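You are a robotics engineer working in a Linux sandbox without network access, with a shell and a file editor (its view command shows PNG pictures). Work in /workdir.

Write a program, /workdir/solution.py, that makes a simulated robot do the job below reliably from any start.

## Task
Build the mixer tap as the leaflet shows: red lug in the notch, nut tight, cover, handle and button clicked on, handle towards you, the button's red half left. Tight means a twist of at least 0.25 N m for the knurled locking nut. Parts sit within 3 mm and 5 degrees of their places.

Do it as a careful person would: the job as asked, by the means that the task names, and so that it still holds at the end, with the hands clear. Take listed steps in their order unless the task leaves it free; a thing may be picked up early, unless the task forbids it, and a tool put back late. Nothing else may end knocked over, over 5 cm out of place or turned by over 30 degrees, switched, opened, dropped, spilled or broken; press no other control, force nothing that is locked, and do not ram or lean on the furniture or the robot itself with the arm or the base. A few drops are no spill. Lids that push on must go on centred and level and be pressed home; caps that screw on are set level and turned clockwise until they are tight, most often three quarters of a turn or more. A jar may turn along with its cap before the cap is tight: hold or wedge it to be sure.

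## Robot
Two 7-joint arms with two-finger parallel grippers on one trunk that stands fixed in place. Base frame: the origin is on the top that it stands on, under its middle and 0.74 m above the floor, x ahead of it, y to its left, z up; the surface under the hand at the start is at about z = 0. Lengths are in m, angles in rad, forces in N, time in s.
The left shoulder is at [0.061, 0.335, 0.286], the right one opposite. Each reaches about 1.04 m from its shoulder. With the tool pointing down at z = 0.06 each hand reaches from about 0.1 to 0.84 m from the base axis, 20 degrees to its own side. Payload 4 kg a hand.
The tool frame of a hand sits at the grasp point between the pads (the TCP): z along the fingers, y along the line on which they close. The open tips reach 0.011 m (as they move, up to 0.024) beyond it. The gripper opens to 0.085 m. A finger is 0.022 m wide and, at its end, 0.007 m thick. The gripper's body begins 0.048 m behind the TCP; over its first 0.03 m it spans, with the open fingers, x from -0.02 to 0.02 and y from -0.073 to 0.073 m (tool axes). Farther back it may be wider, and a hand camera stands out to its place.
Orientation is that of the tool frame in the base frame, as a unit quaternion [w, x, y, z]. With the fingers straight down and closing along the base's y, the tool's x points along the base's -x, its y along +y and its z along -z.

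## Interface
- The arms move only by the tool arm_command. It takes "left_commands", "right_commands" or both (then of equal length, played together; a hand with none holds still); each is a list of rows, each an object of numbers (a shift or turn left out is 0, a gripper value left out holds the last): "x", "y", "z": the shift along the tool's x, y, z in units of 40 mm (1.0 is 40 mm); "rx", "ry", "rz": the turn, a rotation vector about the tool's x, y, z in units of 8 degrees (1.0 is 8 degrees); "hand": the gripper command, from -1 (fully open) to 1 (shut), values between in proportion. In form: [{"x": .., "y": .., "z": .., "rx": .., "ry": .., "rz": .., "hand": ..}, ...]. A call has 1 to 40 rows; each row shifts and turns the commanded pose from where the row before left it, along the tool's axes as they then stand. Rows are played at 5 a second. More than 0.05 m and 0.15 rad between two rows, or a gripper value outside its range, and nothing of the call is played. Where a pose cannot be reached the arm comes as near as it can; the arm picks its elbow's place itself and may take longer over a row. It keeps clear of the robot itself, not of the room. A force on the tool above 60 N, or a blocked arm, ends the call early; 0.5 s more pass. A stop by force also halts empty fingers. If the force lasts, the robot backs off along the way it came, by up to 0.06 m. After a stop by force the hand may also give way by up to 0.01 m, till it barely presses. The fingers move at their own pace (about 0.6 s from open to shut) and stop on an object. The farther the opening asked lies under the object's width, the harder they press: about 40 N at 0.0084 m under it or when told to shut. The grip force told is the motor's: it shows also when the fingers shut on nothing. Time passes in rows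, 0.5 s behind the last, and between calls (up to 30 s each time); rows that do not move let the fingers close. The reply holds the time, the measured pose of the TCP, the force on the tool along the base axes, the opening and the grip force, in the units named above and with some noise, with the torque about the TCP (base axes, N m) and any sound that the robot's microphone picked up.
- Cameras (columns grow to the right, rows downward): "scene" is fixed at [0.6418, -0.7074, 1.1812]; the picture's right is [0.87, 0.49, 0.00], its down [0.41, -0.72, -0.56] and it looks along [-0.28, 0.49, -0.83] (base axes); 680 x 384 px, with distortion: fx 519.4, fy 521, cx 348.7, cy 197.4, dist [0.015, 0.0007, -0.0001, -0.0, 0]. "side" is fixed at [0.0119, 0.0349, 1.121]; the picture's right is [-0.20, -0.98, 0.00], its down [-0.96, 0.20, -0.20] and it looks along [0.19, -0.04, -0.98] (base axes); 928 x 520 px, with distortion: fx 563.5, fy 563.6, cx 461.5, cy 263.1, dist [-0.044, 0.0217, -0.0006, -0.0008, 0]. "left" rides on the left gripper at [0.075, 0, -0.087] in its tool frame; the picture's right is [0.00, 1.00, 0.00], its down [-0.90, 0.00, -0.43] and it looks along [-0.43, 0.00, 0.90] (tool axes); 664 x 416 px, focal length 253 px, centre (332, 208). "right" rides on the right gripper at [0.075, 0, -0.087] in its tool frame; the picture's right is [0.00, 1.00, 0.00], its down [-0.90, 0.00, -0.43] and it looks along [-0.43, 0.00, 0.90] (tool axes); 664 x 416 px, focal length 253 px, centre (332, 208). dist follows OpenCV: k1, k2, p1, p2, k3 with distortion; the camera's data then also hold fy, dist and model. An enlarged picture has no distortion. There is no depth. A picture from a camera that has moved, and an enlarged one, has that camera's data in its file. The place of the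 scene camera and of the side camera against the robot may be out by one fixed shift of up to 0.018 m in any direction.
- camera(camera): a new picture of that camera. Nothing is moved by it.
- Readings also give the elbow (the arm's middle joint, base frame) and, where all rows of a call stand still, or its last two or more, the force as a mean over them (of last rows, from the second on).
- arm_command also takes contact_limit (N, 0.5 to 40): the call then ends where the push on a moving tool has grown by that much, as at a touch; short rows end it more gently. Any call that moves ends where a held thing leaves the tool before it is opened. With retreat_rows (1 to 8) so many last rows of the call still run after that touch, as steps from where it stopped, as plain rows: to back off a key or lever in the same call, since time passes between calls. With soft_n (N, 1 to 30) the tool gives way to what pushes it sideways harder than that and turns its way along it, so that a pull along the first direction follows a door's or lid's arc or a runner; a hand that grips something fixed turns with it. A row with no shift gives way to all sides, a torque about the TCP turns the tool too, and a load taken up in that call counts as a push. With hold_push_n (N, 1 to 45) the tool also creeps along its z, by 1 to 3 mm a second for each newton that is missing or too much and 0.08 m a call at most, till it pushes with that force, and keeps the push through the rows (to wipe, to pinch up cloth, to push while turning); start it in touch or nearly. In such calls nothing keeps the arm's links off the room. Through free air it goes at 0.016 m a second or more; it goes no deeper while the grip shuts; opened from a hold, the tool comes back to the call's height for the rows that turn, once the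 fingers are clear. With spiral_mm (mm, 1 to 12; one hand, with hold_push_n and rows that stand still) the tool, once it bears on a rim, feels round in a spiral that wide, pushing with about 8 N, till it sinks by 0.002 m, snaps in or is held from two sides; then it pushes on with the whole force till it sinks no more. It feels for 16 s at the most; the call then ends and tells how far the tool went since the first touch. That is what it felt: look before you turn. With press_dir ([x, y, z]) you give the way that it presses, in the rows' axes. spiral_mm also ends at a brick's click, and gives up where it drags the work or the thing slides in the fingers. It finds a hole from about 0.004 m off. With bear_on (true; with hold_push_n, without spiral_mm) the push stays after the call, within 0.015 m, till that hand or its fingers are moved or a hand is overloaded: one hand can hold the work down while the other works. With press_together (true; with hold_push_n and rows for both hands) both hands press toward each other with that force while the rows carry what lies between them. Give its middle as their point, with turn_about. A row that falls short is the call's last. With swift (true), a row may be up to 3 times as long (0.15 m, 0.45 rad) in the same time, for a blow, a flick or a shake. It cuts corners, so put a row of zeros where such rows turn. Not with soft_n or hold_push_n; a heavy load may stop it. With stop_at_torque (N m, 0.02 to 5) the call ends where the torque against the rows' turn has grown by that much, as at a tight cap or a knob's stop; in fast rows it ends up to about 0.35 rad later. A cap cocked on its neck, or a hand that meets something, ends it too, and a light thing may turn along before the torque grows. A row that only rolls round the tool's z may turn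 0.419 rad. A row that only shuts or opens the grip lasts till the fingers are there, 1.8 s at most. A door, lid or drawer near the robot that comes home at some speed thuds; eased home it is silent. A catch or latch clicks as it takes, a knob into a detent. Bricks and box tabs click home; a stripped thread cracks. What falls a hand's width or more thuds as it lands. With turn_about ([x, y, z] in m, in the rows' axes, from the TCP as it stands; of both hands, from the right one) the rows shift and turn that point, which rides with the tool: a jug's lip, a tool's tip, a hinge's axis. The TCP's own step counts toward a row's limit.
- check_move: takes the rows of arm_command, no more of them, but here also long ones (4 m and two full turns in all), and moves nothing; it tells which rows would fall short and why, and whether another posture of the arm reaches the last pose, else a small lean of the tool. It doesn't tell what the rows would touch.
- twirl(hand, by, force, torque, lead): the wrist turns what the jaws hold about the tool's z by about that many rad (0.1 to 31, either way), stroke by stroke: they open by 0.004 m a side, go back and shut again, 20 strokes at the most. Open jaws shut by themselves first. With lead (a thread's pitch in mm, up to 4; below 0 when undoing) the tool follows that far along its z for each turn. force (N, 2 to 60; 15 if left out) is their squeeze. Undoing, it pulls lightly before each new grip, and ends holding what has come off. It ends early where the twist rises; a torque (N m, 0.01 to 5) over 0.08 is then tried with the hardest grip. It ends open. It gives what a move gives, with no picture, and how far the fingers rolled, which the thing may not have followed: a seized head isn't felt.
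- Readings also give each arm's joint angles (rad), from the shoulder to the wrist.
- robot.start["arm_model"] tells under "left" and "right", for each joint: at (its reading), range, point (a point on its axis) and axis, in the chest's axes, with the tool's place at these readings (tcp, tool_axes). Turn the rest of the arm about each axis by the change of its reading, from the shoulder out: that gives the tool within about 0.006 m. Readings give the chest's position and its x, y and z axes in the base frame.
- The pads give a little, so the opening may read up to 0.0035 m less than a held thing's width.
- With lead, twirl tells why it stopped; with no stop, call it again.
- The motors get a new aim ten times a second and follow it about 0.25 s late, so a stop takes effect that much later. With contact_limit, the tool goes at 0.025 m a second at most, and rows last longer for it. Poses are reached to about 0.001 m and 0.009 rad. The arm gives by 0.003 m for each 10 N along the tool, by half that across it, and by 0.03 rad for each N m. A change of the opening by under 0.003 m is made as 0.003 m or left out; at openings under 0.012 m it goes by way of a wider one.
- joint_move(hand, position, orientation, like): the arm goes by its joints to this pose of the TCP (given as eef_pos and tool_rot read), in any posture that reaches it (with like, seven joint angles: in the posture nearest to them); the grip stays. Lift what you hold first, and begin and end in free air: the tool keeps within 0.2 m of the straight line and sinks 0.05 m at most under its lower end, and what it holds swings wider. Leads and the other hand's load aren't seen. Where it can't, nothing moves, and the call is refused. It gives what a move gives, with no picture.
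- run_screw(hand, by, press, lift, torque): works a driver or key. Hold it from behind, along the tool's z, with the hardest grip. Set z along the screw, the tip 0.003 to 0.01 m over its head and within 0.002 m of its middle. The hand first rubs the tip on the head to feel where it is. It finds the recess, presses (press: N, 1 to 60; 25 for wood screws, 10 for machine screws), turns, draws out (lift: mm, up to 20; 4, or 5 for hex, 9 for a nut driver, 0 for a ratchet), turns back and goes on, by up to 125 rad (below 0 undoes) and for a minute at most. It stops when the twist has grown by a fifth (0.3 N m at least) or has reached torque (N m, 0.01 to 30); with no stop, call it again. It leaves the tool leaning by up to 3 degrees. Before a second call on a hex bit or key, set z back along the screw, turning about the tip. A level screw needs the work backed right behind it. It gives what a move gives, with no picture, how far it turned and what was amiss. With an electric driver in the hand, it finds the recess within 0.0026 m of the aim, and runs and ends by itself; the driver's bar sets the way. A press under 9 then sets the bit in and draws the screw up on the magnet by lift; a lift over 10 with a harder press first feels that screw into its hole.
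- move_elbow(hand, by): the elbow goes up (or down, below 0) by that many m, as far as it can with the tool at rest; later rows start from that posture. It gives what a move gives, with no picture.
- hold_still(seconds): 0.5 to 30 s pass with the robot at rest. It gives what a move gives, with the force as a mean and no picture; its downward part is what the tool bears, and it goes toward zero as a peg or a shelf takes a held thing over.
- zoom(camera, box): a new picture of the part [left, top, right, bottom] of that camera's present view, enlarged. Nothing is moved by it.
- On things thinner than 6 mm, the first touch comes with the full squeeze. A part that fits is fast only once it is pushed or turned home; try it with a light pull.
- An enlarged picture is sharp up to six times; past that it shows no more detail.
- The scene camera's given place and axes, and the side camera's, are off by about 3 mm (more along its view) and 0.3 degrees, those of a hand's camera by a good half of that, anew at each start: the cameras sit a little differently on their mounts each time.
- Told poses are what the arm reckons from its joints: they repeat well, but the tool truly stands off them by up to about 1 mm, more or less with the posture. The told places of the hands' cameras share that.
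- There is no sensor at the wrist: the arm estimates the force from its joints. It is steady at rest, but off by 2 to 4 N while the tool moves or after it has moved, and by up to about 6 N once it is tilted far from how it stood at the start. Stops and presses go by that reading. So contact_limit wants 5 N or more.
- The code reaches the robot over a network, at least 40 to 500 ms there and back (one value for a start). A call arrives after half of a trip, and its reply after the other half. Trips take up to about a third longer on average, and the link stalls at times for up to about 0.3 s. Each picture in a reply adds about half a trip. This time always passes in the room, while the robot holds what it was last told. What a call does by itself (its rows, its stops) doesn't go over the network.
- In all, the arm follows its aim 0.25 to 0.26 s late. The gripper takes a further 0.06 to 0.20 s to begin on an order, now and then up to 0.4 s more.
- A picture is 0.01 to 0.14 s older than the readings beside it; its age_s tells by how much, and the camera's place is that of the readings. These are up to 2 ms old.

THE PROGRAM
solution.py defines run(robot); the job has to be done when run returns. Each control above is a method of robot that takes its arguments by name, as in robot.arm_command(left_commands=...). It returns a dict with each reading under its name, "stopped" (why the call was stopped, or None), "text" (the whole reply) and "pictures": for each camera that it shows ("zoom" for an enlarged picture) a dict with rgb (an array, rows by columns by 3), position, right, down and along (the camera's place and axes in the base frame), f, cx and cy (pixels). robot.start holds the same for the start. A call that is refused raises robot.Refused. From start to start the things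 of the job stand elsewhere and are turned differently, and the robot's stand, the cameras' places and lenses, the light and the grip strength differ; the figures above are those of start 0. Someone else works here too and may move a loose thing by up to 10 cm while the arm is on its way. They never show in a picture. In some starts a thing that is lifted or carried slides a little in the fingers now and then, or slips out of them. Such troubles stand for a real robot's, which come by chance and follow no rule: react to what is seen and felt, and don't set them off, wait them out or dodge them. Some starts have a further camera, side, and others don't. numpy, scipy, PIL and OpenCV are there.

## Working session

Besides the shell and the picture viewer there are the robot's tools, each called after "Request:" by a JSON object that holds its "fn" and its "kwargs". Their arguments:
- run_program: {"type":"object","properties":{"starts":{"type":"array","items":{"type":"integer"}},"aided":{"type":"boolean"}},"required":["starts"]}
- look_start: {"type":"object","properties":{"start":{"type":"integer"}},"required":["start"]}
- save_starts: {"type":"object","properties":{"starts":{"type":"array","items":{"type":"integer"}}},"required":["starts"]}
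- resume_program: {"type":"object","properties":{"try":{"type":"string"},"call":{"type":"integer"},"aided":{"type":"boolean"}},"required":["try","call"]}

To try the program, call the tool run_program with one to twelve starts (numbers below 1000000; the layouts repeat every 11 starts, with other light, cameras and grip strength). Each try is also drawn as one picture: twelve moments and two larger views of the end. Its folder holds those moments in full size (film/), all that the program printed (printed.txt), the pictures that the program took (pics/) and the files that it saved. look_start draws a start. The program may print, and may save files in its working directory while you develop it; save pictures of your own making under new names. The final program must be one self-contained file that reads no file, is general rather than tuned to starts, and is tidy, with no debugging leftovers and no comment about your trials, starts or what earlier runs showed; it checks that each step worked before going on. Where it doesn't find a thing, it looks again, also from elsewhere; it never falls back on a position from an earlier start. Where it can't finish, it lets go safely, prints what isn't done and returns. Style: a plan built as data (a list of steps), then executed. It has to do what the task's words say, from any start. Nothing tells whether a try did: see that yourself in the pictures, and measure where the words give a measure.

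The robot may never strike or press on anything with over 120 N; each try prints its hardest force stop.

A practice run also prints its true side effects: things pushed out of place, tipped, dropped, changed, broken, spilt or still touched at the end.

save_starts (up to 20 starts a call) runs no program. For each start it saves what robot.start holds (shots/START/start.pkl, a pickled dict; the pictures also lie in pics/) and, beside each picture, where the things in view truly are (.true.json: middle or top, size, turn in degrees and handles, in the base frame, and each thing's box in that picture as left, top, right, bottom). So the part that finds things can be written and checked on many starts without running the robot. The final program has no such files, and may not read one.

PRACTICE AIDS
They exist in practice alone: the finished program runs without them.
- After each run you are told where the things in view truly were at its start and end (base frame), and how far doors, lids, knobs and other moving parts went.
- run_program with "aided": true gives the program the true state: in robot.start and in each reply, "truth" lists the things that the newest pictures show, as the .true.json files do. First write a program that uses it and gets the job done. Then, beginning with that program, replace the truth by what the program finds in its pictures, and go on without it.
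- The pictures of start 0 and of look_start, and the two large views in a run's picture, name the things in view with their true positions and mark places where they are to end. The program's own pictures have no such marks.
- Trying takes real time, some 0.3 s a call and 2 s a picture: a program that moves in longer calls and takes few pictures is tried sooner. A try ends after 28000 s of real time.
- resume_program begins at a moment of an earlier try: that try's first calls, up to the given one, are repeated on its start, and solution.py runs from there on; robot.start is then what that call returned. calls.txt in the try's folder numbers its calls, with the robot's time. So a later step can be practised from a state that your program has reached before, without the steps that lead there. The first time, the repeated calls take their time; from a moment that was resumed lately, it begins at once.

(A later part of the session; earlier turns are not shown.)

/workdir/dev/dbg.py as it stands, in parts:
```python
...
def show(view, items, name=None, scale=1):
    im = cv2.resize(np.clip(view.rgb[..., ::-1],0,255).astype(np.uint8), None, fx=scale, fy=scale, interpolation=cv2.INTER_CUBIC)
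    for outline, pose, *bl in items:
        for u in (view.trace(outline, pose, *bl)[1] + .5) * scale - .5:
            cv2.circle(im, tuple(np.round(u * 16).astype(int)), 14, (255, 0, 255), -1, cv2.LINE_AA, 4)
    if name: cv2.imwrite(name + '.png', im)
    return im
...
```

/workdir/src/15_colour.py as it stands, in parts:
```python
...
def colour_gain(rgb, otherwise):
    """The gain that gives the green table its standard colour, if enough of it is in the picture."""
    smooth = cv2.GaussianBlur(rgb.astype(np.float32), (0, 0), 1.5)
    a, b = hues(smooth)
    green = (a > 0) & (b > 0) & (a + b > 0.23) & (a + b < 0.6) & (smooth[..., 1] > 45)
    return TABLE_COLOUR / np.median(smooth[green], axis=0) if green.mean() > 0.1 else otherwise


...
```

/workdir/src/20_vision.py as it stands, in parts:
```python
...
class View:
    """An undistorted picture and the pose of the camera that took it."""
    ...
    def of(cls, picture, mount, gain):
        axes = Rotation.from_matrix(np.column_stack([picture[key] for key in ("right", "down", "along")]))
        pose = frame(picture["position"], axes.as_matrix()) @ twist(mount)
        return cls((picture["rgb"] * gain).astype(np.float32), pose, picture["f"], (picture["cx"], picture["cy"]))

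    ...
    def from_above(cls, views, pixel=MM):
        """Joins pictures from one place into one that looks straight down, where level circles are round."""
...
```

```bash
cd /workdir; cat dev/dbg.py dev/lib.py dev/x5.py dev/xlib.py dev/x3.py
```

```text
# ---- development helpers
import pickle, time, sys
np.set_printoptions(precision=4, suppress=True, linewidth=200)
def show(view, items, name=None, scale=1):
    im = cv2.resize(np.clip(view.rgb[..., ::-1],0,255).astype(np.uint8), None, fx=scale, fy=scale, interpolation=cv2.INTER_CUBIC)
    for outline, pose, *bl in items:
        for u in (view.trace(outline, pose, *bl)[1] + .5) * scale - .5:
            cv2.circle(im, tuple(np.round(u * 16).astype(int)), 14, (255, 0, 255), -1, cv2.LINE_AA, 4)
    if name: cv2.imwrite(name + '.png', im)
    return im
def ps(T):
    return f"xyz {np.round(T[:3,3]*1000,2)} head {heading(T)/DEG:.1f} z {np.round(T[:3,2]/DEG,1)[:2]}"
def load_view(path, mount=np.zeros(6)):
    import json
    p = json.load(open(path[:-4] + '.json')); p['rgb'] = cv2.imread(path)[..., ::-1].copy()
    return View.of(p, mount, np.ones(3))
import os
_src=''.join(open('/workdir/'+f).read() for f in os.environ.get('SRC','src/10_head.py src/20_vision.py src/40_arm.py dev/dbg.py dev/xlib.py').split())
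exec(compile(_src,'lib','exec'))
def run(robot):
    m=Mover(robot);L,R=m.arms;out={'truth':{}}
    def note(r):
        for t in r.get('truth',[]): out['truth'][(t['name'],tuple(np.round(t['centre'][:2],2)))]=t
    note(robot.start)
    oc,oz=robot.camera,robot.zoom;last=[]
    class Rb:
        def __getattr__(s,k):
            f=getattr(robot,k)
            if k in('camera','zoom'):
                def g(**a):
                    r=f(**a);note(r);last.append(list(r['pictures'].values())[0]);return r
                return g
            return f
    L.robot=R.robot=Rb()
    for i,(arm,xy,yaw) in enumerate(((R,(0.25,-0.14),180),(R,(0.25,-0.14),0),(L,(0.27,0.26),180),(L,(0.27,0.26),0))):
        dx,dy,dyaw=grid((-.03,0,.03),(-.03,0,.03),np.array((-15,0,15))*DEG)
        poses=hands_down(np.c_[xy[0]+dx,xy[1]+dy,0*dx+0.36],yaw*DEG+dyaw)[:,None]
        t0=time.time();rs=routes(arm,poses,hand_balls(arm.opening),m.frame_parts,m.room,10*np.hypot(dx,dy)+abs(dyaw))
        r=m.take(rs);print(i,ps(r.poses[0]),round(r.cost,2),len(rs),'other',ps(m.other(arm).pose),arm.readings['time_s'])
        last.clear();v=arm.picture();arm.tiles();out[i]=(arm.name,list(last))
        m.room.add(v);m.room.leave_out(m.frame_parts)
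    pickle.dump(out,open('survey.pkl','wb'))

BODY = Outline(circles=((19.45,118,ALL),(18.1,118,ALL),(17.1,117,ALL),(20.45,116.4,ALL),(20.6,106,NEAR)))
SH = dict(
 gasket=Outline(circles=((28,4,ALL),(22.3,4,ALL),(21.05,2.8,ALL),(28,0,NEAR))),
 slide=Outline(circles=((26,4.5,ALL),(22.3,4.5,ALL),(21.05,3.3,ALL),(26,0,NEAR))),
 plinth=Outline(circles=((26,13,ALL),(21.1,13,ALL),(29,10.1,ALL))),
 nut=Outline(circles=((23.8,15,ALL),(13,15,ALL),(24.8,14,ALL))),
 dome=Outline(circles=((26.5,20.5,ALL),(13.4,24.5,ALL))),
 spout=Outline(circles=((26,50,ALL),(21.1,50,ALL))),
 cart=Outline(circles=((12,55,ALL),(16.5,40,NEAR),(12.2,40,NEAR)),walls=((16.5,3,39),(12.1,41,54))),
 handle=Outline(circles=((2.9,34,ALL),(3.9,33,ALL),(19.5,26,FAR))),
 button=Outline(circles=((8.25,11.3,ALL),(10,9.3,ALL))),
)
def goto(a,T,sw=None):
    best=max(((min(a.solve(T,s)[1],0.3)-0.2*abs(s),s) for s in (SWIVELS if sw is None else [sw])))
    q,sl=a.solve(T,best[1]);t0=a.readings['time_s']
    ok=a.swing(T,q)
    print('goto',a.name,ps(T),'ok',ok,'err',np.round((a.pose[:3,3]-T[:3,3])*1000,1),round(apart(a.pose,T)[1]/DEG,2),'dt',round(a.readings['time_s']-t0,1))
    return ok
def viewpose(P,yaw,pitch,dist,ang):
    T=hand_down((0,0,0),yaw,pitch);d=T[:3,:3]@[-np.sin(ang),0,np.cos(ang)]
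    T[:3,3]=np.array(P)-d*dist-T[:3,:3]@CAMERA[:3,3];return T
def fit(v,sh,T,reach=0.006,depth=6,doubt=(.005,.005,.005,1e-5,1e-5,1e-6),blockers=(),name=None):
    c=carried(T,[[0,0,sh.circles[0][1]*MM]])[0]
    P=scan(v,sh,[frame(unit(c-v.eye)*d*MM)@T for d in np.arange(-depth,depth+.1,1.5)],reach,level=False,blockers=blockers)
    P,q=refine([v],sh,P,doubt,blockers)
    if name: show(v,[(sh,P,blockers)],name)
    return P,q
def calibrate(a,guess,yaw0):
    obs=[]
    for i,(dy,pitch,dist,ang) in enumerate(((0,0,.2,10),(60,25,.15,35),(120,0,.15,10),(180,0,.18,32))):
        goto(a,viewpose(guess+[0,0,.118],yaw0+dy*DEG,pitch*DEG,dist,ang*DEG))
        v=a.zoom(guess+[0,0,.118],0.034)
        P,q=fit(v,BODY,frame(guess),reach=0.01,name=f'cal_{a.name}{i}');print('  ',ps(P),q)
        obs.append((v.pose,np.linalg.solve(v.pose,P@[0,0,.118,1])))
    def res(x):
        o=[]
        for C,p in obs:
            e=(C@twist(x[:6])@p)[:3]-x[6:]
            o.append(e/0.0003)
        return np.r_[np.hstack(o),x[:3]/0.002,x[3:6]/0.003,(x[8]-0.118)/0.001]
    r=least_squares(res,np.r_[np.zeros(6),guess[:2],0.118],x_scale=1e-3);print('calib',a.name,r.x*1000,r.fun.round(1))
    a.mount=r.x[:6];return r.x[6:]-[0,0,.118]
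def F(a): return f"z {a.pose[2,3]*1000:.1f} F {a.reading('force')} T {a.reading('wrist_torque')} w {a.opening*1000:.1f} ff {a.reading('finger_force')} t {a.readings['time_s']}"
def extra(r): return r['text'].split('time_s')[0].strip()+' | '+' '.join(l for l in r['text'].split('\n') if not l.startswith(('left_','right_','time_s','chest','left joints','right joints')))

def top(name): return [0,0,SH[name].circles[0][1]*MM,1]
def pick(a,name,guess,yaw,width,tipz,squeeze=0.012,side=0,doubt=(.005,.005,.001,1e-5,1e-5,1e-6)):
    T=hand_down((guess@top(name))[:3]+[0,0,0.11],yaw)
    goto(a,frame([T[0,3],T[1,3],0.27],T[:3,:3]));a.set_opening(min(width+(0.012 if side else 0.018),0.085));a.line(T)
    v=a.zoom((guess@top(name))[:3],0.04)
    P,q=fit(v,SH[name],guess,name=name+'_table',doubt=doubt,depth=0);print(name,'table',ps(P),q)
    G=P@hand_down([0,0,tipz+tip_reach(width)],yaw-heading(P))@frame([0,side,0])
    a.line(G@frame([0,0,-0.035]));print(a.line(G,contact_limit=10),F(a))
    a.set_opening(max(width-squeeze,0));print('closed',F(a))
    H=np.linalg.inv(a.pose)@P
    print(a.line(raised(G,0.04),step=0.01),F(a))
    H=inhand(a,name,H,'lift')
    a.line(frame([G[0,3],G[1,3],0.27],G[:3,:3]),step=0.025);print(F(a))
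    return H
def inhand(a,name,H,tag):
    T=a.pose@H
    v=a.zoom((T@top(name))[:3],0.04 if name not in('button','cart','handle') else 0.028)
    P,q=fit(v,SH[name],T,depth=4,doubt=(.003,.003,.003,.03,.03,1e-6),name=f'{name}_{tag}')
    print(name,'in hand',tag,'expected',ps(T),'seen',ps(P),round(q,2))
    SAVED[f'{name}_{tag}']=(v.rgb,v.pose,v.f,v.centre,a.pose,a.opening)
    return np.linalg.inv(a.pose)@P if q>0.5 else H
SAVED={}
def keep(v,key): SAVED[key]=(v.rgb,v.pose,v.f,v.centre,None,None);show(v,[],key);pickle.dump(SAVED,open('views.pkl','wb'))
def scenezoom(robot,P,name,cam='scene',half=40):
    p=robot.start['pictures'][cam] if 'pictures' in robot.start and cam in robot.start['pictures'] else robot.camera(camera=cam)['pictures'][cam]
    u=View.of(p).project(np.array(P))
    z=robot.zoom(camera=cam,box=[int(u[0]-half*1.6),int(u[1]-half),int(u[0]+half*1.6),int(u[1]+half)])['pictures']['zoom']
    cv2.imwrite(name+'.png',z['rgb'][...,::-1])
FROM,TO=-1,10
def run(robot):
    rd=dict(robot.start)
    if FROM: robot.start['arm_model']=pickle.load(open('/workdir/shots/0/start.pkl','rb'))['arm_model']
    L=Arm(robot,'left',rd);R=Arm(robot,'right',rd)
    park=lambda a:goto(a,hand_down([0.3,0.45 if a is L else -0.45,0.35],180*DEG))
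    g=np.array([0.255,-0.1,0]);ax={}
    if FROM==0:
        ax['right']=calibrate(R,g,180*DEG);R.line(raised(R.aim,0.1));park(R)
        goto(L,hand_down([0.25,-0.05,0.3],180*DEG))
        ax['left']=calibrate(L,g,0*DEG);L.line(raised(L.aim,0.1))
        pickle.dump((ax,L.mount,R.mount),open('/workdir/my/state.pkl','wb'))
    else: ax,L.mount,R.mount=pickle.load(open('/workdir/my/state.pkl','rb'))
    def bring(a,name,H,z,yaw=None,hd=180):
        A=frame(ax[a.name])
        Hh=np.linalg.inv(H)
        turn=turned(hd*DEG if yaw is None else yaw*DEG-heading(Hh))
        tool=lambda z:A@frame([0,0,z])@turn@Hh
        goto(a,frame([*tool(z)[:2,3],max(0.27,tool(z+.03)[2,3])],tool(z)[:3,:3]));a.line(tool(z+0.015),step=0.02);a.settle(tool(z+0.012))
        Hh=np.linalg.inv(inhand(a,name,H,'hover'));a.settle(tool(z+0.004));print(F(a))
        return tool,Hh
    def down(a,tool,Hh,z,step=0.002,lim=8,**k):
        s=a.line(tool(z),step=step,contact_limit=lim,**k);print('down to',z,'part',ps(a.pose@np.linalg.inv(Hh)),F(a),extra(rd))
    def leave(a,name,w,seat,h):
        scenezoom(robot,g+[0,0,.1],name+'_scene',half=34)
        a.set_opening(w+0.014);print(F(a),extra(rd))
        a.line(frame([*a.aim[:2,3],max(0.2,a.aim[2,3]+.05)],a.aim[:3,:3]));print(extra(rd))
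        v=a.zoom(g+[0,0,seat+h],0.04);keep(v,name+'_after')
        bl=[np.vstack([circle(0.0205,seat+h),circle(0.0205,0.118)])+g] if seat<0.103 else []
        P,q=fit(v,SH[name],frame(ax[a.name]+[0,0,seat])@turned(np.pi),blockers=bl,name=name+'_done',doubt=(.002,.002,.005,.05,.05,1e-6));print('done',ps(P),q)
        a.line(frame([*a.aim[:2,3],0.28],a.aim[:3,:3]))
    def gasket():
        H=pick(L,'gasket',frame([0.3,0.277,0.014]),77*DEG,0.010,0.0005,0.012,0.023)
        tool,Hh=bring(L,'gasket',H,0.118,90);down(L,tool,Hh,0.1165);keep(L.zoom(g+[0,0,.118],.04),'gasket_on')
        L.set_opening(0.018);keep(L.zoom(g+[0,0,.118],.04),'gasket_free');leave(L,'gasket',0.004,0.03,0.004)
    def plinth():
        H=pick(L,'plinth',frame([0.454,0.182,0]),180*DEG,0.058,0.001)
        tool,Hh=bring(L,'plinth',H,0.118,90);down(L,tool,Hh,0.104);down(L,tool,Hh,0.063,0.005);leave(L,'plinth',0.058,0.034,0.013)
    def slide1():
        H=pick(L,'slide',frame([0.281,0.193,0.014]),77*DEG,0.052,-0.009)
        tool,Hh=bring(L,'slide',H,0.118,90);down(L,tool,Hh,0.104);down(L,tool,Hh,0.073,0.005);leave(L,'slide',0.052,0.047,0.0045);park(L)
    def spout():
        P=frame([.1279,-.1773,0.0055])@turned(85*DEG)@turned(12.2*DEG,1)
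        H=pick(R,'spout',P,265*DEG,0.052,0.022,0.03,doubt=(.005,.005,.002,.02,.02,1e-6))
        tool,Hh=bring(R,'spout',H,0.118);down(R,tool,Hh,0.104);down(R,tool,Hh,0.049,0.004,15);leave(R,'spout',0.052,0.0515,0.05)
        park(R)
    def slide2():
        H=pick(L,'slide',frame([0.262,0.109,0.014]),77*DEG,0.052,-0.009)
        tool,Hh=bring(L,'slide',H,0.118,90);down(L,tool,Hh,0.104);leave(L,'slide',0.052,0.1015,0.0045);park(L)
    def cart():
        H=pick(R,'cart',frame([.3845,-.0947,0])@turned(39.8*DEG),39.8*DEG,0.024,0.0425)
        tool,Hh=bring(R,'cart',H,0.118);down(R,tool,Hh,0.104);down(R,tool,Hh,0.09,0.004);down(R,tool,Hh,0.07,0.001,15);leave(R,'cart',0.024,0.078,0.055);park(R)
    def nut():
        H=pick(L,'nut',frame([0.179,0.2205,0]),180*DEG,0.0496,0.003)
        tool,Hh=bring(L,'nut',H,0.150,90);down(L,tool,Hh,0.1,0.002)
        for i in range(4):
            r=L.call('twirl',hand='left',by=20,force=15,torque=0.4,lead=1.5);print(F(L),extra(r));L.aim=L.pose
            if 'tight' in r['text'] or r['stopped']: break
        leave(L,'nut',0.05,0.106,0.015);park(L)
    def dome():
        H=pick(R,'dome',frame([.3344,-.3706,0]),180*DEG,0.0576,0.004)
        tool,Hh=bring(R,'dome',H,0.150,180);down(R,tool,Hh,0.12,0.003);down(R,tool,Hh,0.1,0.001,8);down(R,tool,Hh,0.1,0.001,30);leave(R,'dome',0.058,0.106,0.0245)
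    def handle():
        for i,yaw in enumerate((148,238,328)):
            c=np.array([.2,-.27,.025]);goto(R,viewpose(c,yaw*DEG,0,.17,25*DEG));keep(R.zoom(c,0.06),f'handle_m{i}')
        H=pick(R,'handle',frame([.172,-.253,0])@turned(-31.8*DEG),148.2*DEG,0.04,0.005)
        tool,Hh=bring(R,'handle',H,0.150);down(R,tool,Hh,0.125,0.001,8);down(R,tool,Hh,0.125,0.001,30);leave(R,'handle',0.04,0.134,0.034)
    def button():
        H=pick(R,'button',frame([.3423,-.2938,0])@turned(39.8*DEG),129.8*DEG,0.02,0.0015)
        tool,Hh=bring(R,'button',H,0.169,hd=90);down(R,tool,Hh,0.155,0.001,8);down(R,tool,Hh,0.155,0.001,25);leave(R,'button',0.02,0.161,0.0113);park(R)
    for i,f in enumerate((gasket,plinth,slide1,spout,slide2,cart,nut,dome,handle,button)):
        if FROM<=i<TO: print('=====',i,f.__name__,rd['time_s']);f()
    pickle.dump(SAVED,open('views.pkl','wb'))
```

Request:
{"fn": "run_program", "kwargs": {"starts": [0,1,2,3,4,5,6,8,9,10], "aided": true}}

```text
start 0: the program ran to its end; ended at 49 s after 36 calls; force stops 0; side effects: none; picture: runs/013_start0/film.png
truly, at the start (base frame, m): base gasket middle [0.3, 0.277, 0.016], turned -103.0 degrees; plinth ring middle [0.454, 0.182, 0.007], turned -124.0 degrees; slide ring middle [0.281, 0.193, 0.016], turned -103.0 degrees; swivel spout middle [0.135, -0.094, 0.025], turned 175.0 degrees; slide ring middle [0.262, 0.109, 0.016], turned -103.0 degrees; valve cartridge middle [0.385, -0.094, 0.036], turned 128.0 degrees; knurled locking nut middle [0.179, 0.221, 0.008], turned -7.0 degrees; dome cover middle [0.334, -0.371, 0.012], turned 140.0 degrees; tap handle middle [0.205, -0.274, 0.017], turned 72.0 degrees; hot and cold button middle [0.342, -0.294, 0.006], turned -140.0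 degrees; tap carton middle [0.63, 0.37, 0.035], turned -86.0 degrees; mixer tap leaflet middle [0.596, -0.152, 0.133], turned -97.0 degrees; ring rest middle [0.281, 0.193, 0.007], turned -103.0 degrees
truly, at the end (base frame, m): base gasket middle [0.3, 0.277, 0.016], turned -103.0 degrees; plinth ring middle [0.454, 0.182, 0.007], turned -124.0 degrees; slide ring middle [0.281, 0.193, 0.016], turned -103.0 degrees; swivel spout middle [0.135, -0.094, 0.025], turned 175.0 degrees; slide ring middle [0.262, 0.109, 0.016], turned -103.0 degrees; valve cartridge middle [0.385, -0.094, 0.036], turned 128.0 degrees; knurled locking nut middle [0.179, 0.221, 0.008], turned -7.0 degrees; dome cover middle [0.334, -0.371, 0.012], turned 140.0 degrees; tap handle middle [0.205, -0.274, 0.017], turned 72.0 degrees; hot and cold button middle [0.342, -0.294, 0.006], turned -140.0 degrees; ring rest middle [0.281, 0.193, 0.007], turned -103.0 degrees; mixer tap leaflet middle [0.596, -0.152, 0.133], turned -97.0 degrees; prop block middle [0.225, -0.423, 0.017], turned -90.0 degrees
0 xyz [ 220. -170.  360.] head -165.0 z [0. 0.] 1.51 27 other xyz [468.5 455.7 293. ] head 180.0 z [0. 0.] 2.6
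1 xyz [ 280. -140.  360.] head 0.0 z [0. 0.] 0.59 27 other xyz [468.5 455.7 293. ] head 180.0 z [0. 0.] 15.8
2 xyz [270. 260. 360.] head 180.0 z [0. 0.] 0.48 27 other xyz [ 279.5 -140.1  360.1] head 0.2 z [-0.1  0.1] 34.5
3 xyz [270. 260. 360.] head 0.0 z [0. 0.] 0.18 27 other xyz [ 279.5 -140.1  360. ] head 0.2 z [-0.1  0.1] 46.5

start 1: the program ran to its end; ended at 55 s after 36 calls; force stops 0; side effects: none; picture: runs/013_start1/film.png
truly, at the start (base frame, m): base gasket middle [0.168, 0.331, 0.016], turned -85.0 degrees; plinth ring middle [0.076, 0.201, 0.007], turned -134.0 degrees; slide ring middle [0.175, 0.245, 0.016], turned -85.0 degrees; swivel spout middle [0.372, -0.063, 0.025], turned -178.0 degrees; slide ring middle [0.183, 0.16, 0.016], turned -85.0 degrees; valve cartridge middle [0.252, 0.268, 0.036], turned -156.0 degrees; knurled locking nut middle [0.305, 0.115, 0.008], turned -144.0 degrees; dome cover middle [0.295, -0.397, 0.012], turned -138.0 degrees; tap handle middle [0.18, -0.289, 0.017], turned 110.0 degrees; hot and cold button middle [0.416, -0.338, 0.006], turned -84.0 degrees; tap carton middle [0.58, 0.42, 0.035], turned -86.0 degrees; mixer tap leaflet middle [0.543, -0.056, 0.133], turned -98.0 degrees
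truly, at the end (base frame, m): base gasket middle [0.168, 0.331, 0.016], turned -85.0 degrees; plinth ring middle [0.076, 0.201, 0.007], turned -134.0 degrees; slide ring middle [0.175, 0.245, 0.016], turned -85.0 degrees; swivel spout middle [0.372, -0.063, 0.025], turned -178.0 degrees; slide ring middle [0.183, 0.16, 0.016], turned -85.0 degrees; valve cartridge middle [0.252, 0.268, 0.036], turned -156.0 degrees; knurled locking nut middle [0.305, 0.115, 0.008], turned -144.0 degrees; dome cover middle [0.295, -0.397, 0.012], turned -138.0 degrees; tap handle middle [0.18, -0.289, 0.017], turned 110.0 degrees; hot and cold button middle [0.416, -0.338, 0.006], turned -84.0 degrees; ring rest middle [0.175, 0.245, 0.007], turned -85.0 degrees; mixer tap leaflet middle [0.543, -0.056, 0.133], turned -98.0 degrees; prop block middle [0.175, -0.373, 0.017], turned -90.0 degrees
0 xyz [ 280. -170.  360.] head 180.0 z [0. 0.] 0.66 27 other xyz [447.8 461.7 302.1] head 180.0 z [0. 0.] 2.4
1 xyz [ 280. -140.  360.] head 0.0 z [0. 0.] 0.58 27 other xyz [447.8 461.8 302.1] head 180.0 z [0. 0.] 16.9
2 xyz [270. 260. 360.] head 180.0 z [0. 0.] 0.55 27 other xyz [ 279.6 -140.2  360.1] head 0.1 z [-0.2 -0.1] 37.2
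3 xyz [270. 260. 360.] head 0.0 z [0. 0.] 0.18 27 other xyz [ 279.6 -140.2  360. ] head 0.1 z [-0.2 -0.1] 50.8

start 2: the program ran to its end; ended at 44 s after 36 calls; force stops 0; side effects: none; picture: runs/013_start2/film.png
truly, at the start (base frame, m): base gasket middle [0.238, 0.341, 0.016], turned -94.0 degrees; plinth ring middle [0.321, 0.293, 0.007], turned -143.0 degrees; slide ring middle [0.231, 0.255, 0.016], turned -94.0 degrees; swivel spout middle [0.105, -0.189, 0.025], turned -103.0 degrees; slide ring middle [0.225, 0.17, 0.016], turned -94.0 degrees; valve cartridge middle [0.136, -0.012, 0.036], turned -70.0 degrees; knurled locking nut middle [0.013, 0.151, 0.008], turned -5.0 degrees; dome cover middle [0.329, -0.289, 0.012], turned 167.0 degrees; tap handle middle [0.337, -0.177, 0.017], turned 97.0 degrees; hot and cold button middle [0.4, -0.307, 0.006], turned 163.0 degrees; mixer tap leaflet middle [0.518, 0.094, 0.133], turned -85.0 degrees; tap carton middle [0.63, 0.47, 0.035], turned -86.0 degrees; ring rest middle [0.231, 0.255, 0.007], turned -94.0 degrees
truly, at the end (base frame, m): base gasket middle [0.238, 0.341, 0.016], turned -94.0 degrees; plinth ring middle [0.321, 0.293, 0.007], turned -143.0 degrees; slide ring middle [0.231, 0.255, 0.016], turned -94.0 degrees; swivel spout middle [0.105, -0.189, 0.025], turned -103.0 degrees; slide ring middle [0.225, 0.17, 0.016], turned -94.0 degrees; valve cartridge middle [0.136, -0.012, 0.036], turned -70.0 degrees; knurled locking nut middle [0.013, 0.151, 0.008], turned -5.0 degrees; dome cover middle [0.329, -0.289, 0.012], turned 167.0 degrees; tap handle middle [0.337, -0.177, 0.017], turned 97.0 degrees; hot and cold button middle [0.4, -0.307, 0.006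], turned 163.0 degrees; ring rest middle [0.231, 0.255, 0.007], turned -94.0 degrees; prop block middle [0.225, -0.323, 0.017], turned -90.0 degrees; mixer tap leaflet middle [0.518, 0.094, 0.133], turned -85.0 degrees
0 xyz [ 280. -140.  360.] head 180.0 z [0. 0.] 0.42 27 other xyz [406.3 442.3 366.9] head 180.0 z [0. 0.] 2.4
1 xyz [ 250. -140.  360.] head 0.0 z [0. 0.] 0.2 27 other xyz [406.3 442.3 366.9] head 180.0 z [0. 0.] 13.8
2 xyz [270. 260. 360.] head 180.0 z [0. 0.] 0.9 27 other xyz [ 250.4 -140.2  360.2] head 0.0 z [0.  0.1] 31.7
3 xyz [270. 260. 360.] head 0.0 z [0. 0.] 0.18 27 other xyz [ 250.4 -140.2  360.2] head 0.0 z [0.  0.1] 42.4

start 3: the program ran to its end; ended at 45 s after 36 calls; force stops 0; side effects: none; picture: runs/013_start3/film.png
truly, at the start (base frame, m): base gasket middle [0.139, 0.23, 0.016], turned -74.0 degrees; plinth ring middle [0.397, 0.176, 0.007], turned -11.0 degrees; slide ring middle [0.163, 0.148, 0.016], turned -74.0 degrees; swivel spout middle [0.17, -0.101, 0.036], turned 37.0 degrees; slide ring middle [0.187, 0.065, 0.016], turned -74.0 degrees; valve cartridge middle [0.366, -0.124, 0.036], turned 90.0 degrees; knurled locking nut middle [0.433, 0.277, 0.008], turned 148.0 degrees; dome cover middle [0.415, -0.37, 0.012], turned -163.0 degrees; tap handle middle [0.293, -0.286, 0.017], turned -90.0 degrees; hot and cold button middle [0.393, -0.281, 0.006], turned 3.0 degrees; tap carton middle [0.63, 0.37, 0.035], turned -86.0 degrees; mixer tap leaflet middle [0.572, -0.181, 0.133], turned -91.0 degrees; ring rest middle [0.163, 0.148, 0.007], turned -74.0 degrees
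truly, at the end (base frame, m): base gasket middle [0.139, 0.23, 0.016], turned -74.0 degrees; plinth ring middle [0.397, 0.176, 0.007], turned -11.0 degrees; slide ring middle [0.163, 0.148, 0.016], turned -74.0 degrees; swivel spout middle [0.17, -0.101, 0.036], turned 37.0 degrees; slide ring middle [0.187, 0.065, 0.016], turned -74.0 degrees; valve cartridge middle [0.366, -0.124, 0.036], turned 90.0 degrees; knurled locking nut middle [0.433, 0.277, 0.008], turned 148.0 degrees; dome cover middle [0.415, -0.37, 0.012], turned -163.0 degrees; tap handle middle [0.293, -0.286, 0.017], turned -90.0 degrees; hot and cold button middle [0.393, -0.281, 0.006], turned 3.0 degrees; ring rest middle [0.163, 0.148, 0.007], turned -74.0 degrees; mixer tap leaflet middle [0.572, -0.181, 0.133], turned -91.0 degrees; prop block middle [0.225, -0.423, 0.017], turned -90.0 degrees
0 xyz [ 280. -170.  360.] head 180.0 z [0. 0.] 1.78 27 other xyz [485.5 418.9 311.2] head 180.0 z [0. 0.] 2.0
1 xyz [ 280. -170.  360.] head 0.0 z [0. 0.] 0.89 27 other xyz [485.5 419.  311.2] head 180.0 z [0. 0.] 13.9
2 xyz [270. 260. 360.] head 180.0 z [0. 0.] 0.47 27 other xyz [ 279.7 -169.3  360.2] head -0.0 z [-0.1 -0.1] 31.5
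3 xyz [270. 260. 360.] head 0.0 z [0. 0.] 0.18 27 other xyz [ 279.7 -169.4  360.2] head -0.0 z [-0.1 -0.1] 42.7

start 4: the program ran to its end; ended at 54 s after 36 calls; force stops 0; side effects: none; picture: runs/013_start4/film.png
truly, at the start (base frame, m): base gasket middle [0.201, 0.278, 0.016], turned -93.0 degrees; plinth ring middle [-0.029, 0.094, 0.007], turned -91.0 degrees; slide ring middle [0.195, 0.192, 0.016], turned -93.0 degrees; swivel spout middle [0.263, -0.058, 0.037], turned -156.0 degrees; slide ring middle [0.19, 0.106, 0.016], turned -93.0 degrees; valve cartridge middle [0.248, 0.391, 0.036], turned 154.0 degrees; knurled locking nut middle [0.403, 0.224, 0.008], turned 101.0 degrees; dome cover middle [0.354, -0.421, 0.012], turned 2.0 degrees; tap handle middle [0.21, -0.241, 0.017], turned 87.0 degrees; hot and cold button middle [0.285, -0.325, 0.006], turned -10.0 degrees; mixer tap leaflet middle [0.51, -0.047, 0.133], turned -86.0 degrees; tap carton middle [0.58, 0.42, 0.035], turned -86.0 degrees; ring rest middle [0.195, 0.192, 0.007], turned -93.0 degrees
truly, at the end (base frame, m): base gasket middle [0.201, 0.278, 0.016], turned -93.0 degrees; plinth ring middle [-0.029, 0.094, 0.007], turned -91.0 degrees; slide ring middle [0.195, 0.192, 0.016], turned -93.0 degrees; swivel spout middle [0.263, -0.058, 0.037], turned -156.0 degrees; slide ring middle [0.19, 0.106, 0.016], turned -93.0 degrees; valve cartridge middle [0.248, 0.391, 0.036], turned 154.0 degrees; knurled locking nut middle [0.403, 0.224, 0.008], turned 101.0 degrees; dome cover middle [0.354, -0.421, 0.012], turned 2.0 degrees; tap handle middle [0.21, -0.241, 0.017], turned 87.0 degrees; hot and cold button middle [0.285, -0.325, 0.006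], turned -10.0 degrees; mixer tap leaflet middle [0.51, -0.047, 0.133], turned -86.0 degrees; ring rest middle [0.195, 0.192, 0.007], turned -93.0 degrees; prop block middle [0.175, -0.373, 0.017], turned -90.0 degrees
0 xyz [ 280. -170.  360.] head 180.0 z [0. 0.] 0.73 27 other xyz [430.5 449.4 385.8] head 180.0 z [0. 0.] 2.3
1 xyz [ 280. -140.  360.] head 0.0 z [0. 0.] 0.6 27 other xyz [430.5 449.5 385.9] head 180.0 z [0. 0.] 16.5
2 xyz [270. 260. 360.] head 180.0 z [0. 0.] 0.48 27 other xyz [ 279.8 -140.3  359.8] head 0.0 z [0. 0.] 36.5
3 xyz [270. 260. 360.] head 0.0 z [0. 0.] 0.18 27 other xyz [ 279.8 -140.3  359.8] head 0.0 z [0. 0.] 50.2

start 5: the program ran to its end; ended at 42 s after 37 calls; force stops 0; side effects: none; picture: runs/013_start5/film.png
truly, at the start (base frame, m): base gasket middle [0.225, 0.331, 0.016], turned -90.0 degrees; plinth ring middle [0.122, 0.163, 0.007], turned -150.0 degrees; slide ring middle [0.225, 0.245, 0.016], turned -90.0 degrees; swivel spout middle [0.088, -0.219, 0.025], turned -104.0 degrees; slide ring middle [0.225, 0.159, 0.016], turned -90.0 degrees; valve cartridge middle [0.473, 0.393, 0.036], turned 137.0 degrees; knurled locking nut middle [0.322, 0.16, 0.008], turned -77.0 degrees; dome cover middle [0.316, -0.38, 0.012], turned -51.0 degrees; tap handle middle [0.37, -0.1, 0.017], turned -78.0 degrees; hot and cold button middle [0.351, -0.183, 0.006], turned -51.0 degrees; mixer tap leaflet middle [0.564, 0.075, 0.133], turned -86.0 degrees; ring rest middle [0.225, 0.245, 0.007], turned -90.0 degrees; tap carton middle [0.63, 0.47, 0.035], turned -86.0 degrees
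truly, at the end (base frame, m): base gasket middle [0.225, 0.331, 0.016], turned -90.0 degrees; plinth ring middle [0.122, 0.163, 0.007], turned -150.0 degrees; slide ring middle [0.225, 0.245, 0.016], turned -90.0 degrees; swivel spout middle [0.088, -0.219, 0.025], turned -104.0 degrees; slide ring middle [0.225, 0.159, 0.016], turned -90.0 degrees; valve cartridge middle [0.473, 0.393, 0.036], turned 137.0 degrees; knurled locking nut middle [0.322, 0.16, 0.008], turned -77.0 degrees; dome cover middle [0.316, -0.38, 0.012], turned -51.0 degrees; tap handle middle [0.37, -0.1, 0.017], turned -78.0 degrees; hot and cold button middle [0.351, -0.183, 0.006], turned -51.0 degrees; ring rest middle [0.225, 0.245, 0.007], turned -90.0 degrees; prop block middle [0.225, -0.323, 0.017], turned -90.0 degrees; mixer tap leaflet middle [0.564, 0.075, 0.133], turned -86.0 degrees
0 xyz [ 250. -140.  360.] head 180.0 z [0. 0.] 0.65 27 other xyz [376.7 501.1 320.2] head -179.9 z [0. 0.] 3.1
1 xyz [ 250. -140.  360.] head 0.0 z [0. 0.] 0.22 27 other xyz [376.7 501.2 320.2] head -179.9 z [0. 0.] 14.0
2 xyz [270. 260. 360.] head 180.0 z [0. 0.] 0.47 27 other xyz [ 249.7 -140.5  360.1] head 0.2 z [0.1 0.1] 30.8
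3 xyz [270. 260. 360.] head 0.0 z [0. 0.] 0.18 27 other xyz [ 249.7 -140.5  360.1] head 0.2 z [0.1 0.1] 41.2

start 6: the program ran to its end; ended at 51 s after 36 calls; force stops 0; side effects: none; picture: runs/013_start6/film.png
truly, at the start (base frame, m): base gasket middle [0.169, 0.175, 0.016], turned -112.0 degrees; plinth ring middle [0.399, -0.036, 0.007], turned 57.0 degrees; slide ring middle [0.137, 0.095, 0.016], turned -112.0 degrees; swivel spout middle [0.177, -0.188, 0.036], turned 171.0 degrees; slide ring middle [0.105, 0.015, 0.016], turned -112.0 degrees; valve cartridge middle [0.025, 0.22, 0.036], turned 59.0 degrees; knurled locking nut middle [0.364, 0.297, 0.008], turned -145.0 degrees; dome cover middle [0.434, -0.34, 0.012], turned 90.0 degrees; tap handle middle [0.317, -0.245, 0.017], turned 87.0 degrees; hot and cold button middle [0.366, -0.141, 0.006], turned 46.0 degrees; mixer tap leaflet middle [0.588, 0.048, 0.133], turned -87.0 degrees; ring rest middle [0.137, 0.095, 0.007], turned -112.0 degrees
truly, at the end (base frame, m): base gasket middle [0.169, 0.175, 0.016], turned -112.0 degrees; plinth ring middle [0.399, -0.036, 0.007], turned 57.0 degrees; slide ring middle [0.137, 0.095, 0.016], turned -112.0 degrees; swivel spout middle [0.177, -0.188, 0.036], turned 171.0 degrees; slide ring middle [0.105, 0.015, 0.016], turned -112.0 degrees; valve cartridge middle [0.025, 0.22, 0.036], turned 59.0 degrees; knurled locking nut middle [0.364, 0.297, 0.008], turned -145.0 degrees; dome cover middle [0.434, -0.34, 0.012], turned 90.0 degrees; tap handle middle [0.317, -0.245, 0.017], turned 87.0 degrees; hot and cold button middle [0.366, -0.141, 0.006], turned 46.0 degrees; prop block middle [0.225, -0.373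, 0.017], turned -90.0 degrees; ring rest middle [0.137, 0.095, 0.007], turned -112.0 degrees
0 xyz [ 280. -170.  360.] head 180.0 z [0. 0.] 0.54 27 other xyz [360.7 285.8 375.1] head 180.0 z [0.1 0. ] 2.5
1 xyz [ 250. -170.  360.] head 0.0 z [0. 0.] 0.54 27 other xyz [360.7 285.9 375.1] head 180.0 z [0.1 0. ] 18.2
2 xyz [270. 260. 360.] head 180.0 z [0. 0.] 0.3 27 other xyz [ 249.9 -170.6  360. ] head 0.2 z [0.2 0.1] 30.7
3 xyz [270. 260. 360.] head 0.0 z [0. 0.] 0.18 27 other xyz [ 249.9 -170.6  360. ] head 0.2 z [0.2 0.1] 45.7

start 8: the program ran to its end; ended at 30 s after 36 calls; force stops 0; side effects: none; picture: runs/013_start8/film.png
truly, at the start (base frame, m): base gasket middle [0.214, 0.234, 0.016], turned -91.0 degrees; plinth ring middle [0.412, 0.079, 0.007], turned 0.0 degrees; slide ring middle [0.213, 0.148, 0.016], turned -91.0 degrees; swivel spout middle [0.083, -0.157, 0.025], turned -178.0 degrees; slide ring middle [0.212, 0.062, 0.016], turned -91.0 degrees; valve cartridge middle [0.294, 0.062, 0.036], turned 72.0 degrees; knurled locking nut middle [0.147, -0.017, 0.008], turned 103.0 degrees; dome cover middle [0.278, -0.321, 0.012], turned -118.0 degrees; tap handle middle [0.345, -0.195, 0.017], turned -155.0 degrees; hot and cold button middle [0.417, -0.357, 0.006], turned -107.0 degrees; mixer tap leaflet middle [0.588, -0.047, 0.133], turned -82.0 degrees; ring rest middle [0.213, 0.148, 0.007], turned -91.0 degrees
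truly, at the end (base frame, m): base gasket middle [0.214, 0.234, 0.016], turned -91.0 degrees; plinth ring middle [0.412, 0.079, 0.007], turned 0.0 degrees; slide ring middle [0.213, 0.148, 0.016], turned -91.0 degrees; swivel spout middle [0.083, -0.157, 0.025], turned -178.0 degrees; slide ring middle [0.212, 0.062, 0.016], turned -91.0 degrees; valve cartridge middle [0.294, 0.062, 0.036], turned 72.0 degrees; knurled locking nut middle [0.147, -0.017, 0.008], turned 103.0 degrees; dome cover middle [0.278, -0.321, 0.012], turned -118.0 degrees; tap handle middle [0.345, -0.195, 0.017], turned -155.0 degrees; hot and cold button middle [0.417, -0.357, 0.006], turned -107.0 degrees; ring rest middle [0.213, 0.148, 0.007], turned -91.0 degrees; mixer tap leaflet middle [0.588, -0.047, 0.133], turned -82.0 degrees; prop block middle [0.225, -0.423, 0.017], turned -90.0 degrees
0 xyz [ 250. -170.  360.] head 180.0 z [0. 0.] 0.34 27 other xyz [323.4 192.  386. ] head 179.9 z [-0.1  0.2] 2.6
1 xyz [ 250. -140.  360.] head 0.0 z [0. 0.] 0.19 27 other xyz [323.5 192.  385.9] head 179.9 z [-0.1  0.2] 14.3
2 xyz [270. 260. 360.] head 180.0 z [0. 0.] 0.18 27 other xyz [ 250.3 -140.1  359.8] head 0.0 z [0.  0.1] 17.5
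3 xyz [270. 260. 360.] head 0.0 z [0. 0.] 0.18 27 other xyz [ 250.4 -140.1  359.8] head 0.0 z [0.  0.1] 28.4

start 9: the program ran to its end; ended at 52 s after 36 calls; force stops 0; side effects: none; picture: runs/013_start9/film.png
truly, at the start (base frame, m): base gasket middle [0.17, 0.272, 0.016], turned -77.0 degrees; plinth ring middle [0.115, -0.091, 0.007], turned -124.0 degrees; slide ring middle [0.189, 0.188, 0.016], turned -77.0 degrees; swivel spout middle [0.222, -0.285, 0.025], turned 15.0 degrees; slide ring middle [0.208, 0.104, 0.016], turned -77.0 degrees; valve cartridge middle [0.107, 0.022, 0.036], turned -150.0 degrees; knurled locking nut middle [0.317, 0.183, 0.008], turned 71.0 degrees; dome cover middle [0.411, -0.333, 0.012], turned -119.0 degrees; tap handle middle [0.312, -0.291, 0.017], turned 2.0 degrees; hot and cold button middle [0.367, -0.241, 0.006], turned -15.0 degrees; mixer tap leaflet middle [0.503, -0.03, 0.133], turned -87.0 degrees; tap carton middle [0.63, 0.37, 0.035], turned -86.0 degrees; ring rest middle [0.189, 0.188, 0.007], turned -77.0 degrees
truly, at the end (base frame, m): base gasket middle [0.17, 0.272, 0.016], turned -77.0 degrees; plinth ring middle [0.115, -0.091, 0.007], turned -124.0 degrees; slide ring middle [0.189, 0.188, 0.016], turned -77.0 degrees; swivel spout middle [0.222, -0.285, 0.025], turned 15.0 degrees; slide ring middle [0.208, 0.104, 0.016], turned -77.0 degrees; valve cartridge middle [0.107, 0.022, 0.036], turned -150.0 degrees; knurled locking nut middle [0.317, 0.183, 0.008], turned 71.0 degrees; dome cover middle [0.411, -0.333, 0.012], turned -119.0 degrees; tap handle middle [0.312, -0.291, 0.017], turned 2.0 degrees; hot and cold button middle [0.367, -0.241, 0.006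], turned -15.0 degrees; ring rest middle [0.189, 0.188, 0.007], turned -77.0 degrees; mixer tap leaflet middle [0.503, -0.03, 0.133], turned -87.0 degrees; prop block middle [0.225, -0.423, 0.017], turned -90.0 degrees
0 xyz [ 280. -170.  360.] head 180.0 z [0. 0.] 1.28 27 other xyz [490.4 420.2 301.3] head 179.8 z [-0.1  0.1] 2.3
1 xyz [ 280. -170.  360.] head 0.0 z [0. 0.] 0.98 27 other xyz [490.4 420.4 301.4] head 179.8 z [-0.1  0.1] 15.8
2 xyz [270. 260. 360.] head 180.0 z [0. 0.] 0.48 27 other xyz [ 280.1 -170.5  360.4] head 0.3 z [-0.2  0.1] 35.5
3 xyz [270. 260. 360.] head 0.0 z [0. 0.] 0.18 27 other xyz [ 280.1 -170.5  360.4] head 0.3 z [-0.2  0.1] 48.6

start 10: the program ran to its end; ended at 44 s after 37 calls; force stops 0; side effects: none; picture: runs/013_start10/film.png
truly, at the start (base frame, m): base gasket middle [0.255, 0.562, 0.016], turned -58.0 degrees; plinth ring middle [0.407, 0.288, 0.007], turned 74.0 degrees; slide ring middle [0.3, 0.489, 0.016], turned -58.0 degrees; swivel spout middle [0.195, 0.16, 0.036], turned 25.0 degrees; slide ring middle [0.344, 0.416, 0.016], turned -58.0 degrees; valve cartridge middle [0.073, 0.448, 0.036], turned -72.0 degrees; knurled locking nut middle [0.051, 0.224, 0.008], turned 114.0 degrees; dome cover middle [0.289, 0.01, 0.012], turned 171.0 degrees; tap handle middle [0.391, 0.168, 0.017], turned 129.0 degrees; hot and cold button middle [0.419, 0.073, 0.006], turned -150.0 degrees; mixer tap leaflet middle [0.566, 0.234, 0.133], turned -91.0 degrees; prop block middle [0.225, -0.123, 0.017], turned -90.0 degrees; ring rest middle [0.3, 0.489, 0.007], turned -58.0 degrees; tap carton middle [0.63, 0.67, 0.035], turned -86.0 degrees
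truly, at the end (base frame, m): base gasket middle [0.255, 0.562, 0.016], turned -58.0 degrees; plinth ring middle [0.407, 0.288, 0.007], turned 74.0 degrees; slide ring middle [0.3, 0.489, 0.016], turned -58.0 degrees; swivel spout middle [0.195, 0.16, 0.036], turned 25.0 degrees; slide ring middle [0.344, 0.416, 0.016], turned -58.0 degrees; valve cartridge middle [0.073, 0.448, 0.036], turned -72.0 degrees; knurled locking nut middle [0.051, 0.224, 0.008], turned 114.0 degrees; dome cover middle [0.289, 0.01, 0.012], turned 171.0 degrees; tap handle middle [0.391, 0.168, 0.017], turned 129.0 degrees; hot and cold button middle [0.419, 0.073, 0.006], turned -150.0 degrees; prop block middle [0.225, -0.123, 0.017], turned -90.0 degrees; mixer tap leaflet middle [0.566, 0.234, 0.133], turned -91.0 degrees; ring rest middle [0.3, 0.489, 0.007], turned -58.0 degrees
0 xyz [ 280. -140.  360.] head 180.0 z [0. 0.] 0.82 27 other xyz [430.9 455.6 359.7] head -179.9 z [0. 0.] 3.0
1 xyz [ 280. -140.  360.] head 0.0 z [0. 0.] 0.59 27 other xyz [430.9 455.7 359.8] head -179.9 z [0. 0.] 14.5
2 xyz [270. 260. 360.] head 180.0 z [0. 0.] 0.8 27 other xyz [ 280.1 -139.9  360.4] head 0.3 z [0.1 0.1] 31.8
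3 xyz [270. 260. 360.] head 0.0 z [0. 0.] 0.46 27 other xyz [ 280.1 -139.9  360.4] head 0.3 z [0.1 0.1] 42.5
```

```bash
cd /workdir; cat > dev/lib.py <<'E'
import os
_src=''.join(open('/workdir/'+f).read() for f in os.environ.get('SRC','src/10_head.py src/15_colour.py src/20_vision.py src/40_arm.py src/50_room.py dev/dbg.py').split())
exec(compile(_src,'lib','exec'))
import glob
def survey(n):
    f=sorted(glob.glob(f'/workdir/runs/*_start{n}/survey.pkl'))[-1]
    d=pickle.load(open(f,'rb'));out=[]
    for i in range(4):
        name,pics=d[i]
        g=colour_gain(pics[0]['rgb'],np.ones(3))
        out.append([View.of(p,np.zeros(6),g) for p in pics])
    return d['truth'],out
E
cat > dev/t1.py <<'E'
exec(open('/workdir/dev/lib.py').read())
n=int(sys.argv[1])
tr,vs=survey(n)
ims=[]
for v in vs:
    t=time.time();w=View.from_above(v);print(w.size,time.time()-t,v[0].size,v[1].size,v[1].f)
    im=show(w,[]);ims.append(cv2.resize(im,(900,900),interpolation=cv2.INTER_AREA))
cv2.imwrite('my/m.png',np.vstack([np.hstack(ims[:2]),np.hstack(ims[2:])]))
E
python3 dev/t1.py 0
```

```text
[1160 1160] 0.0373532772064209 [664 416] [664 416] 720.0
[1162 1162] 0.031190872192382812 [664 416] [664 416] 720.0
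[1162 1162] 0.03149151802062988 [664 416] [664 416] 720.0
[1164 1164] 0.03830766677856445 [664 416] [664 416] 720.0
```

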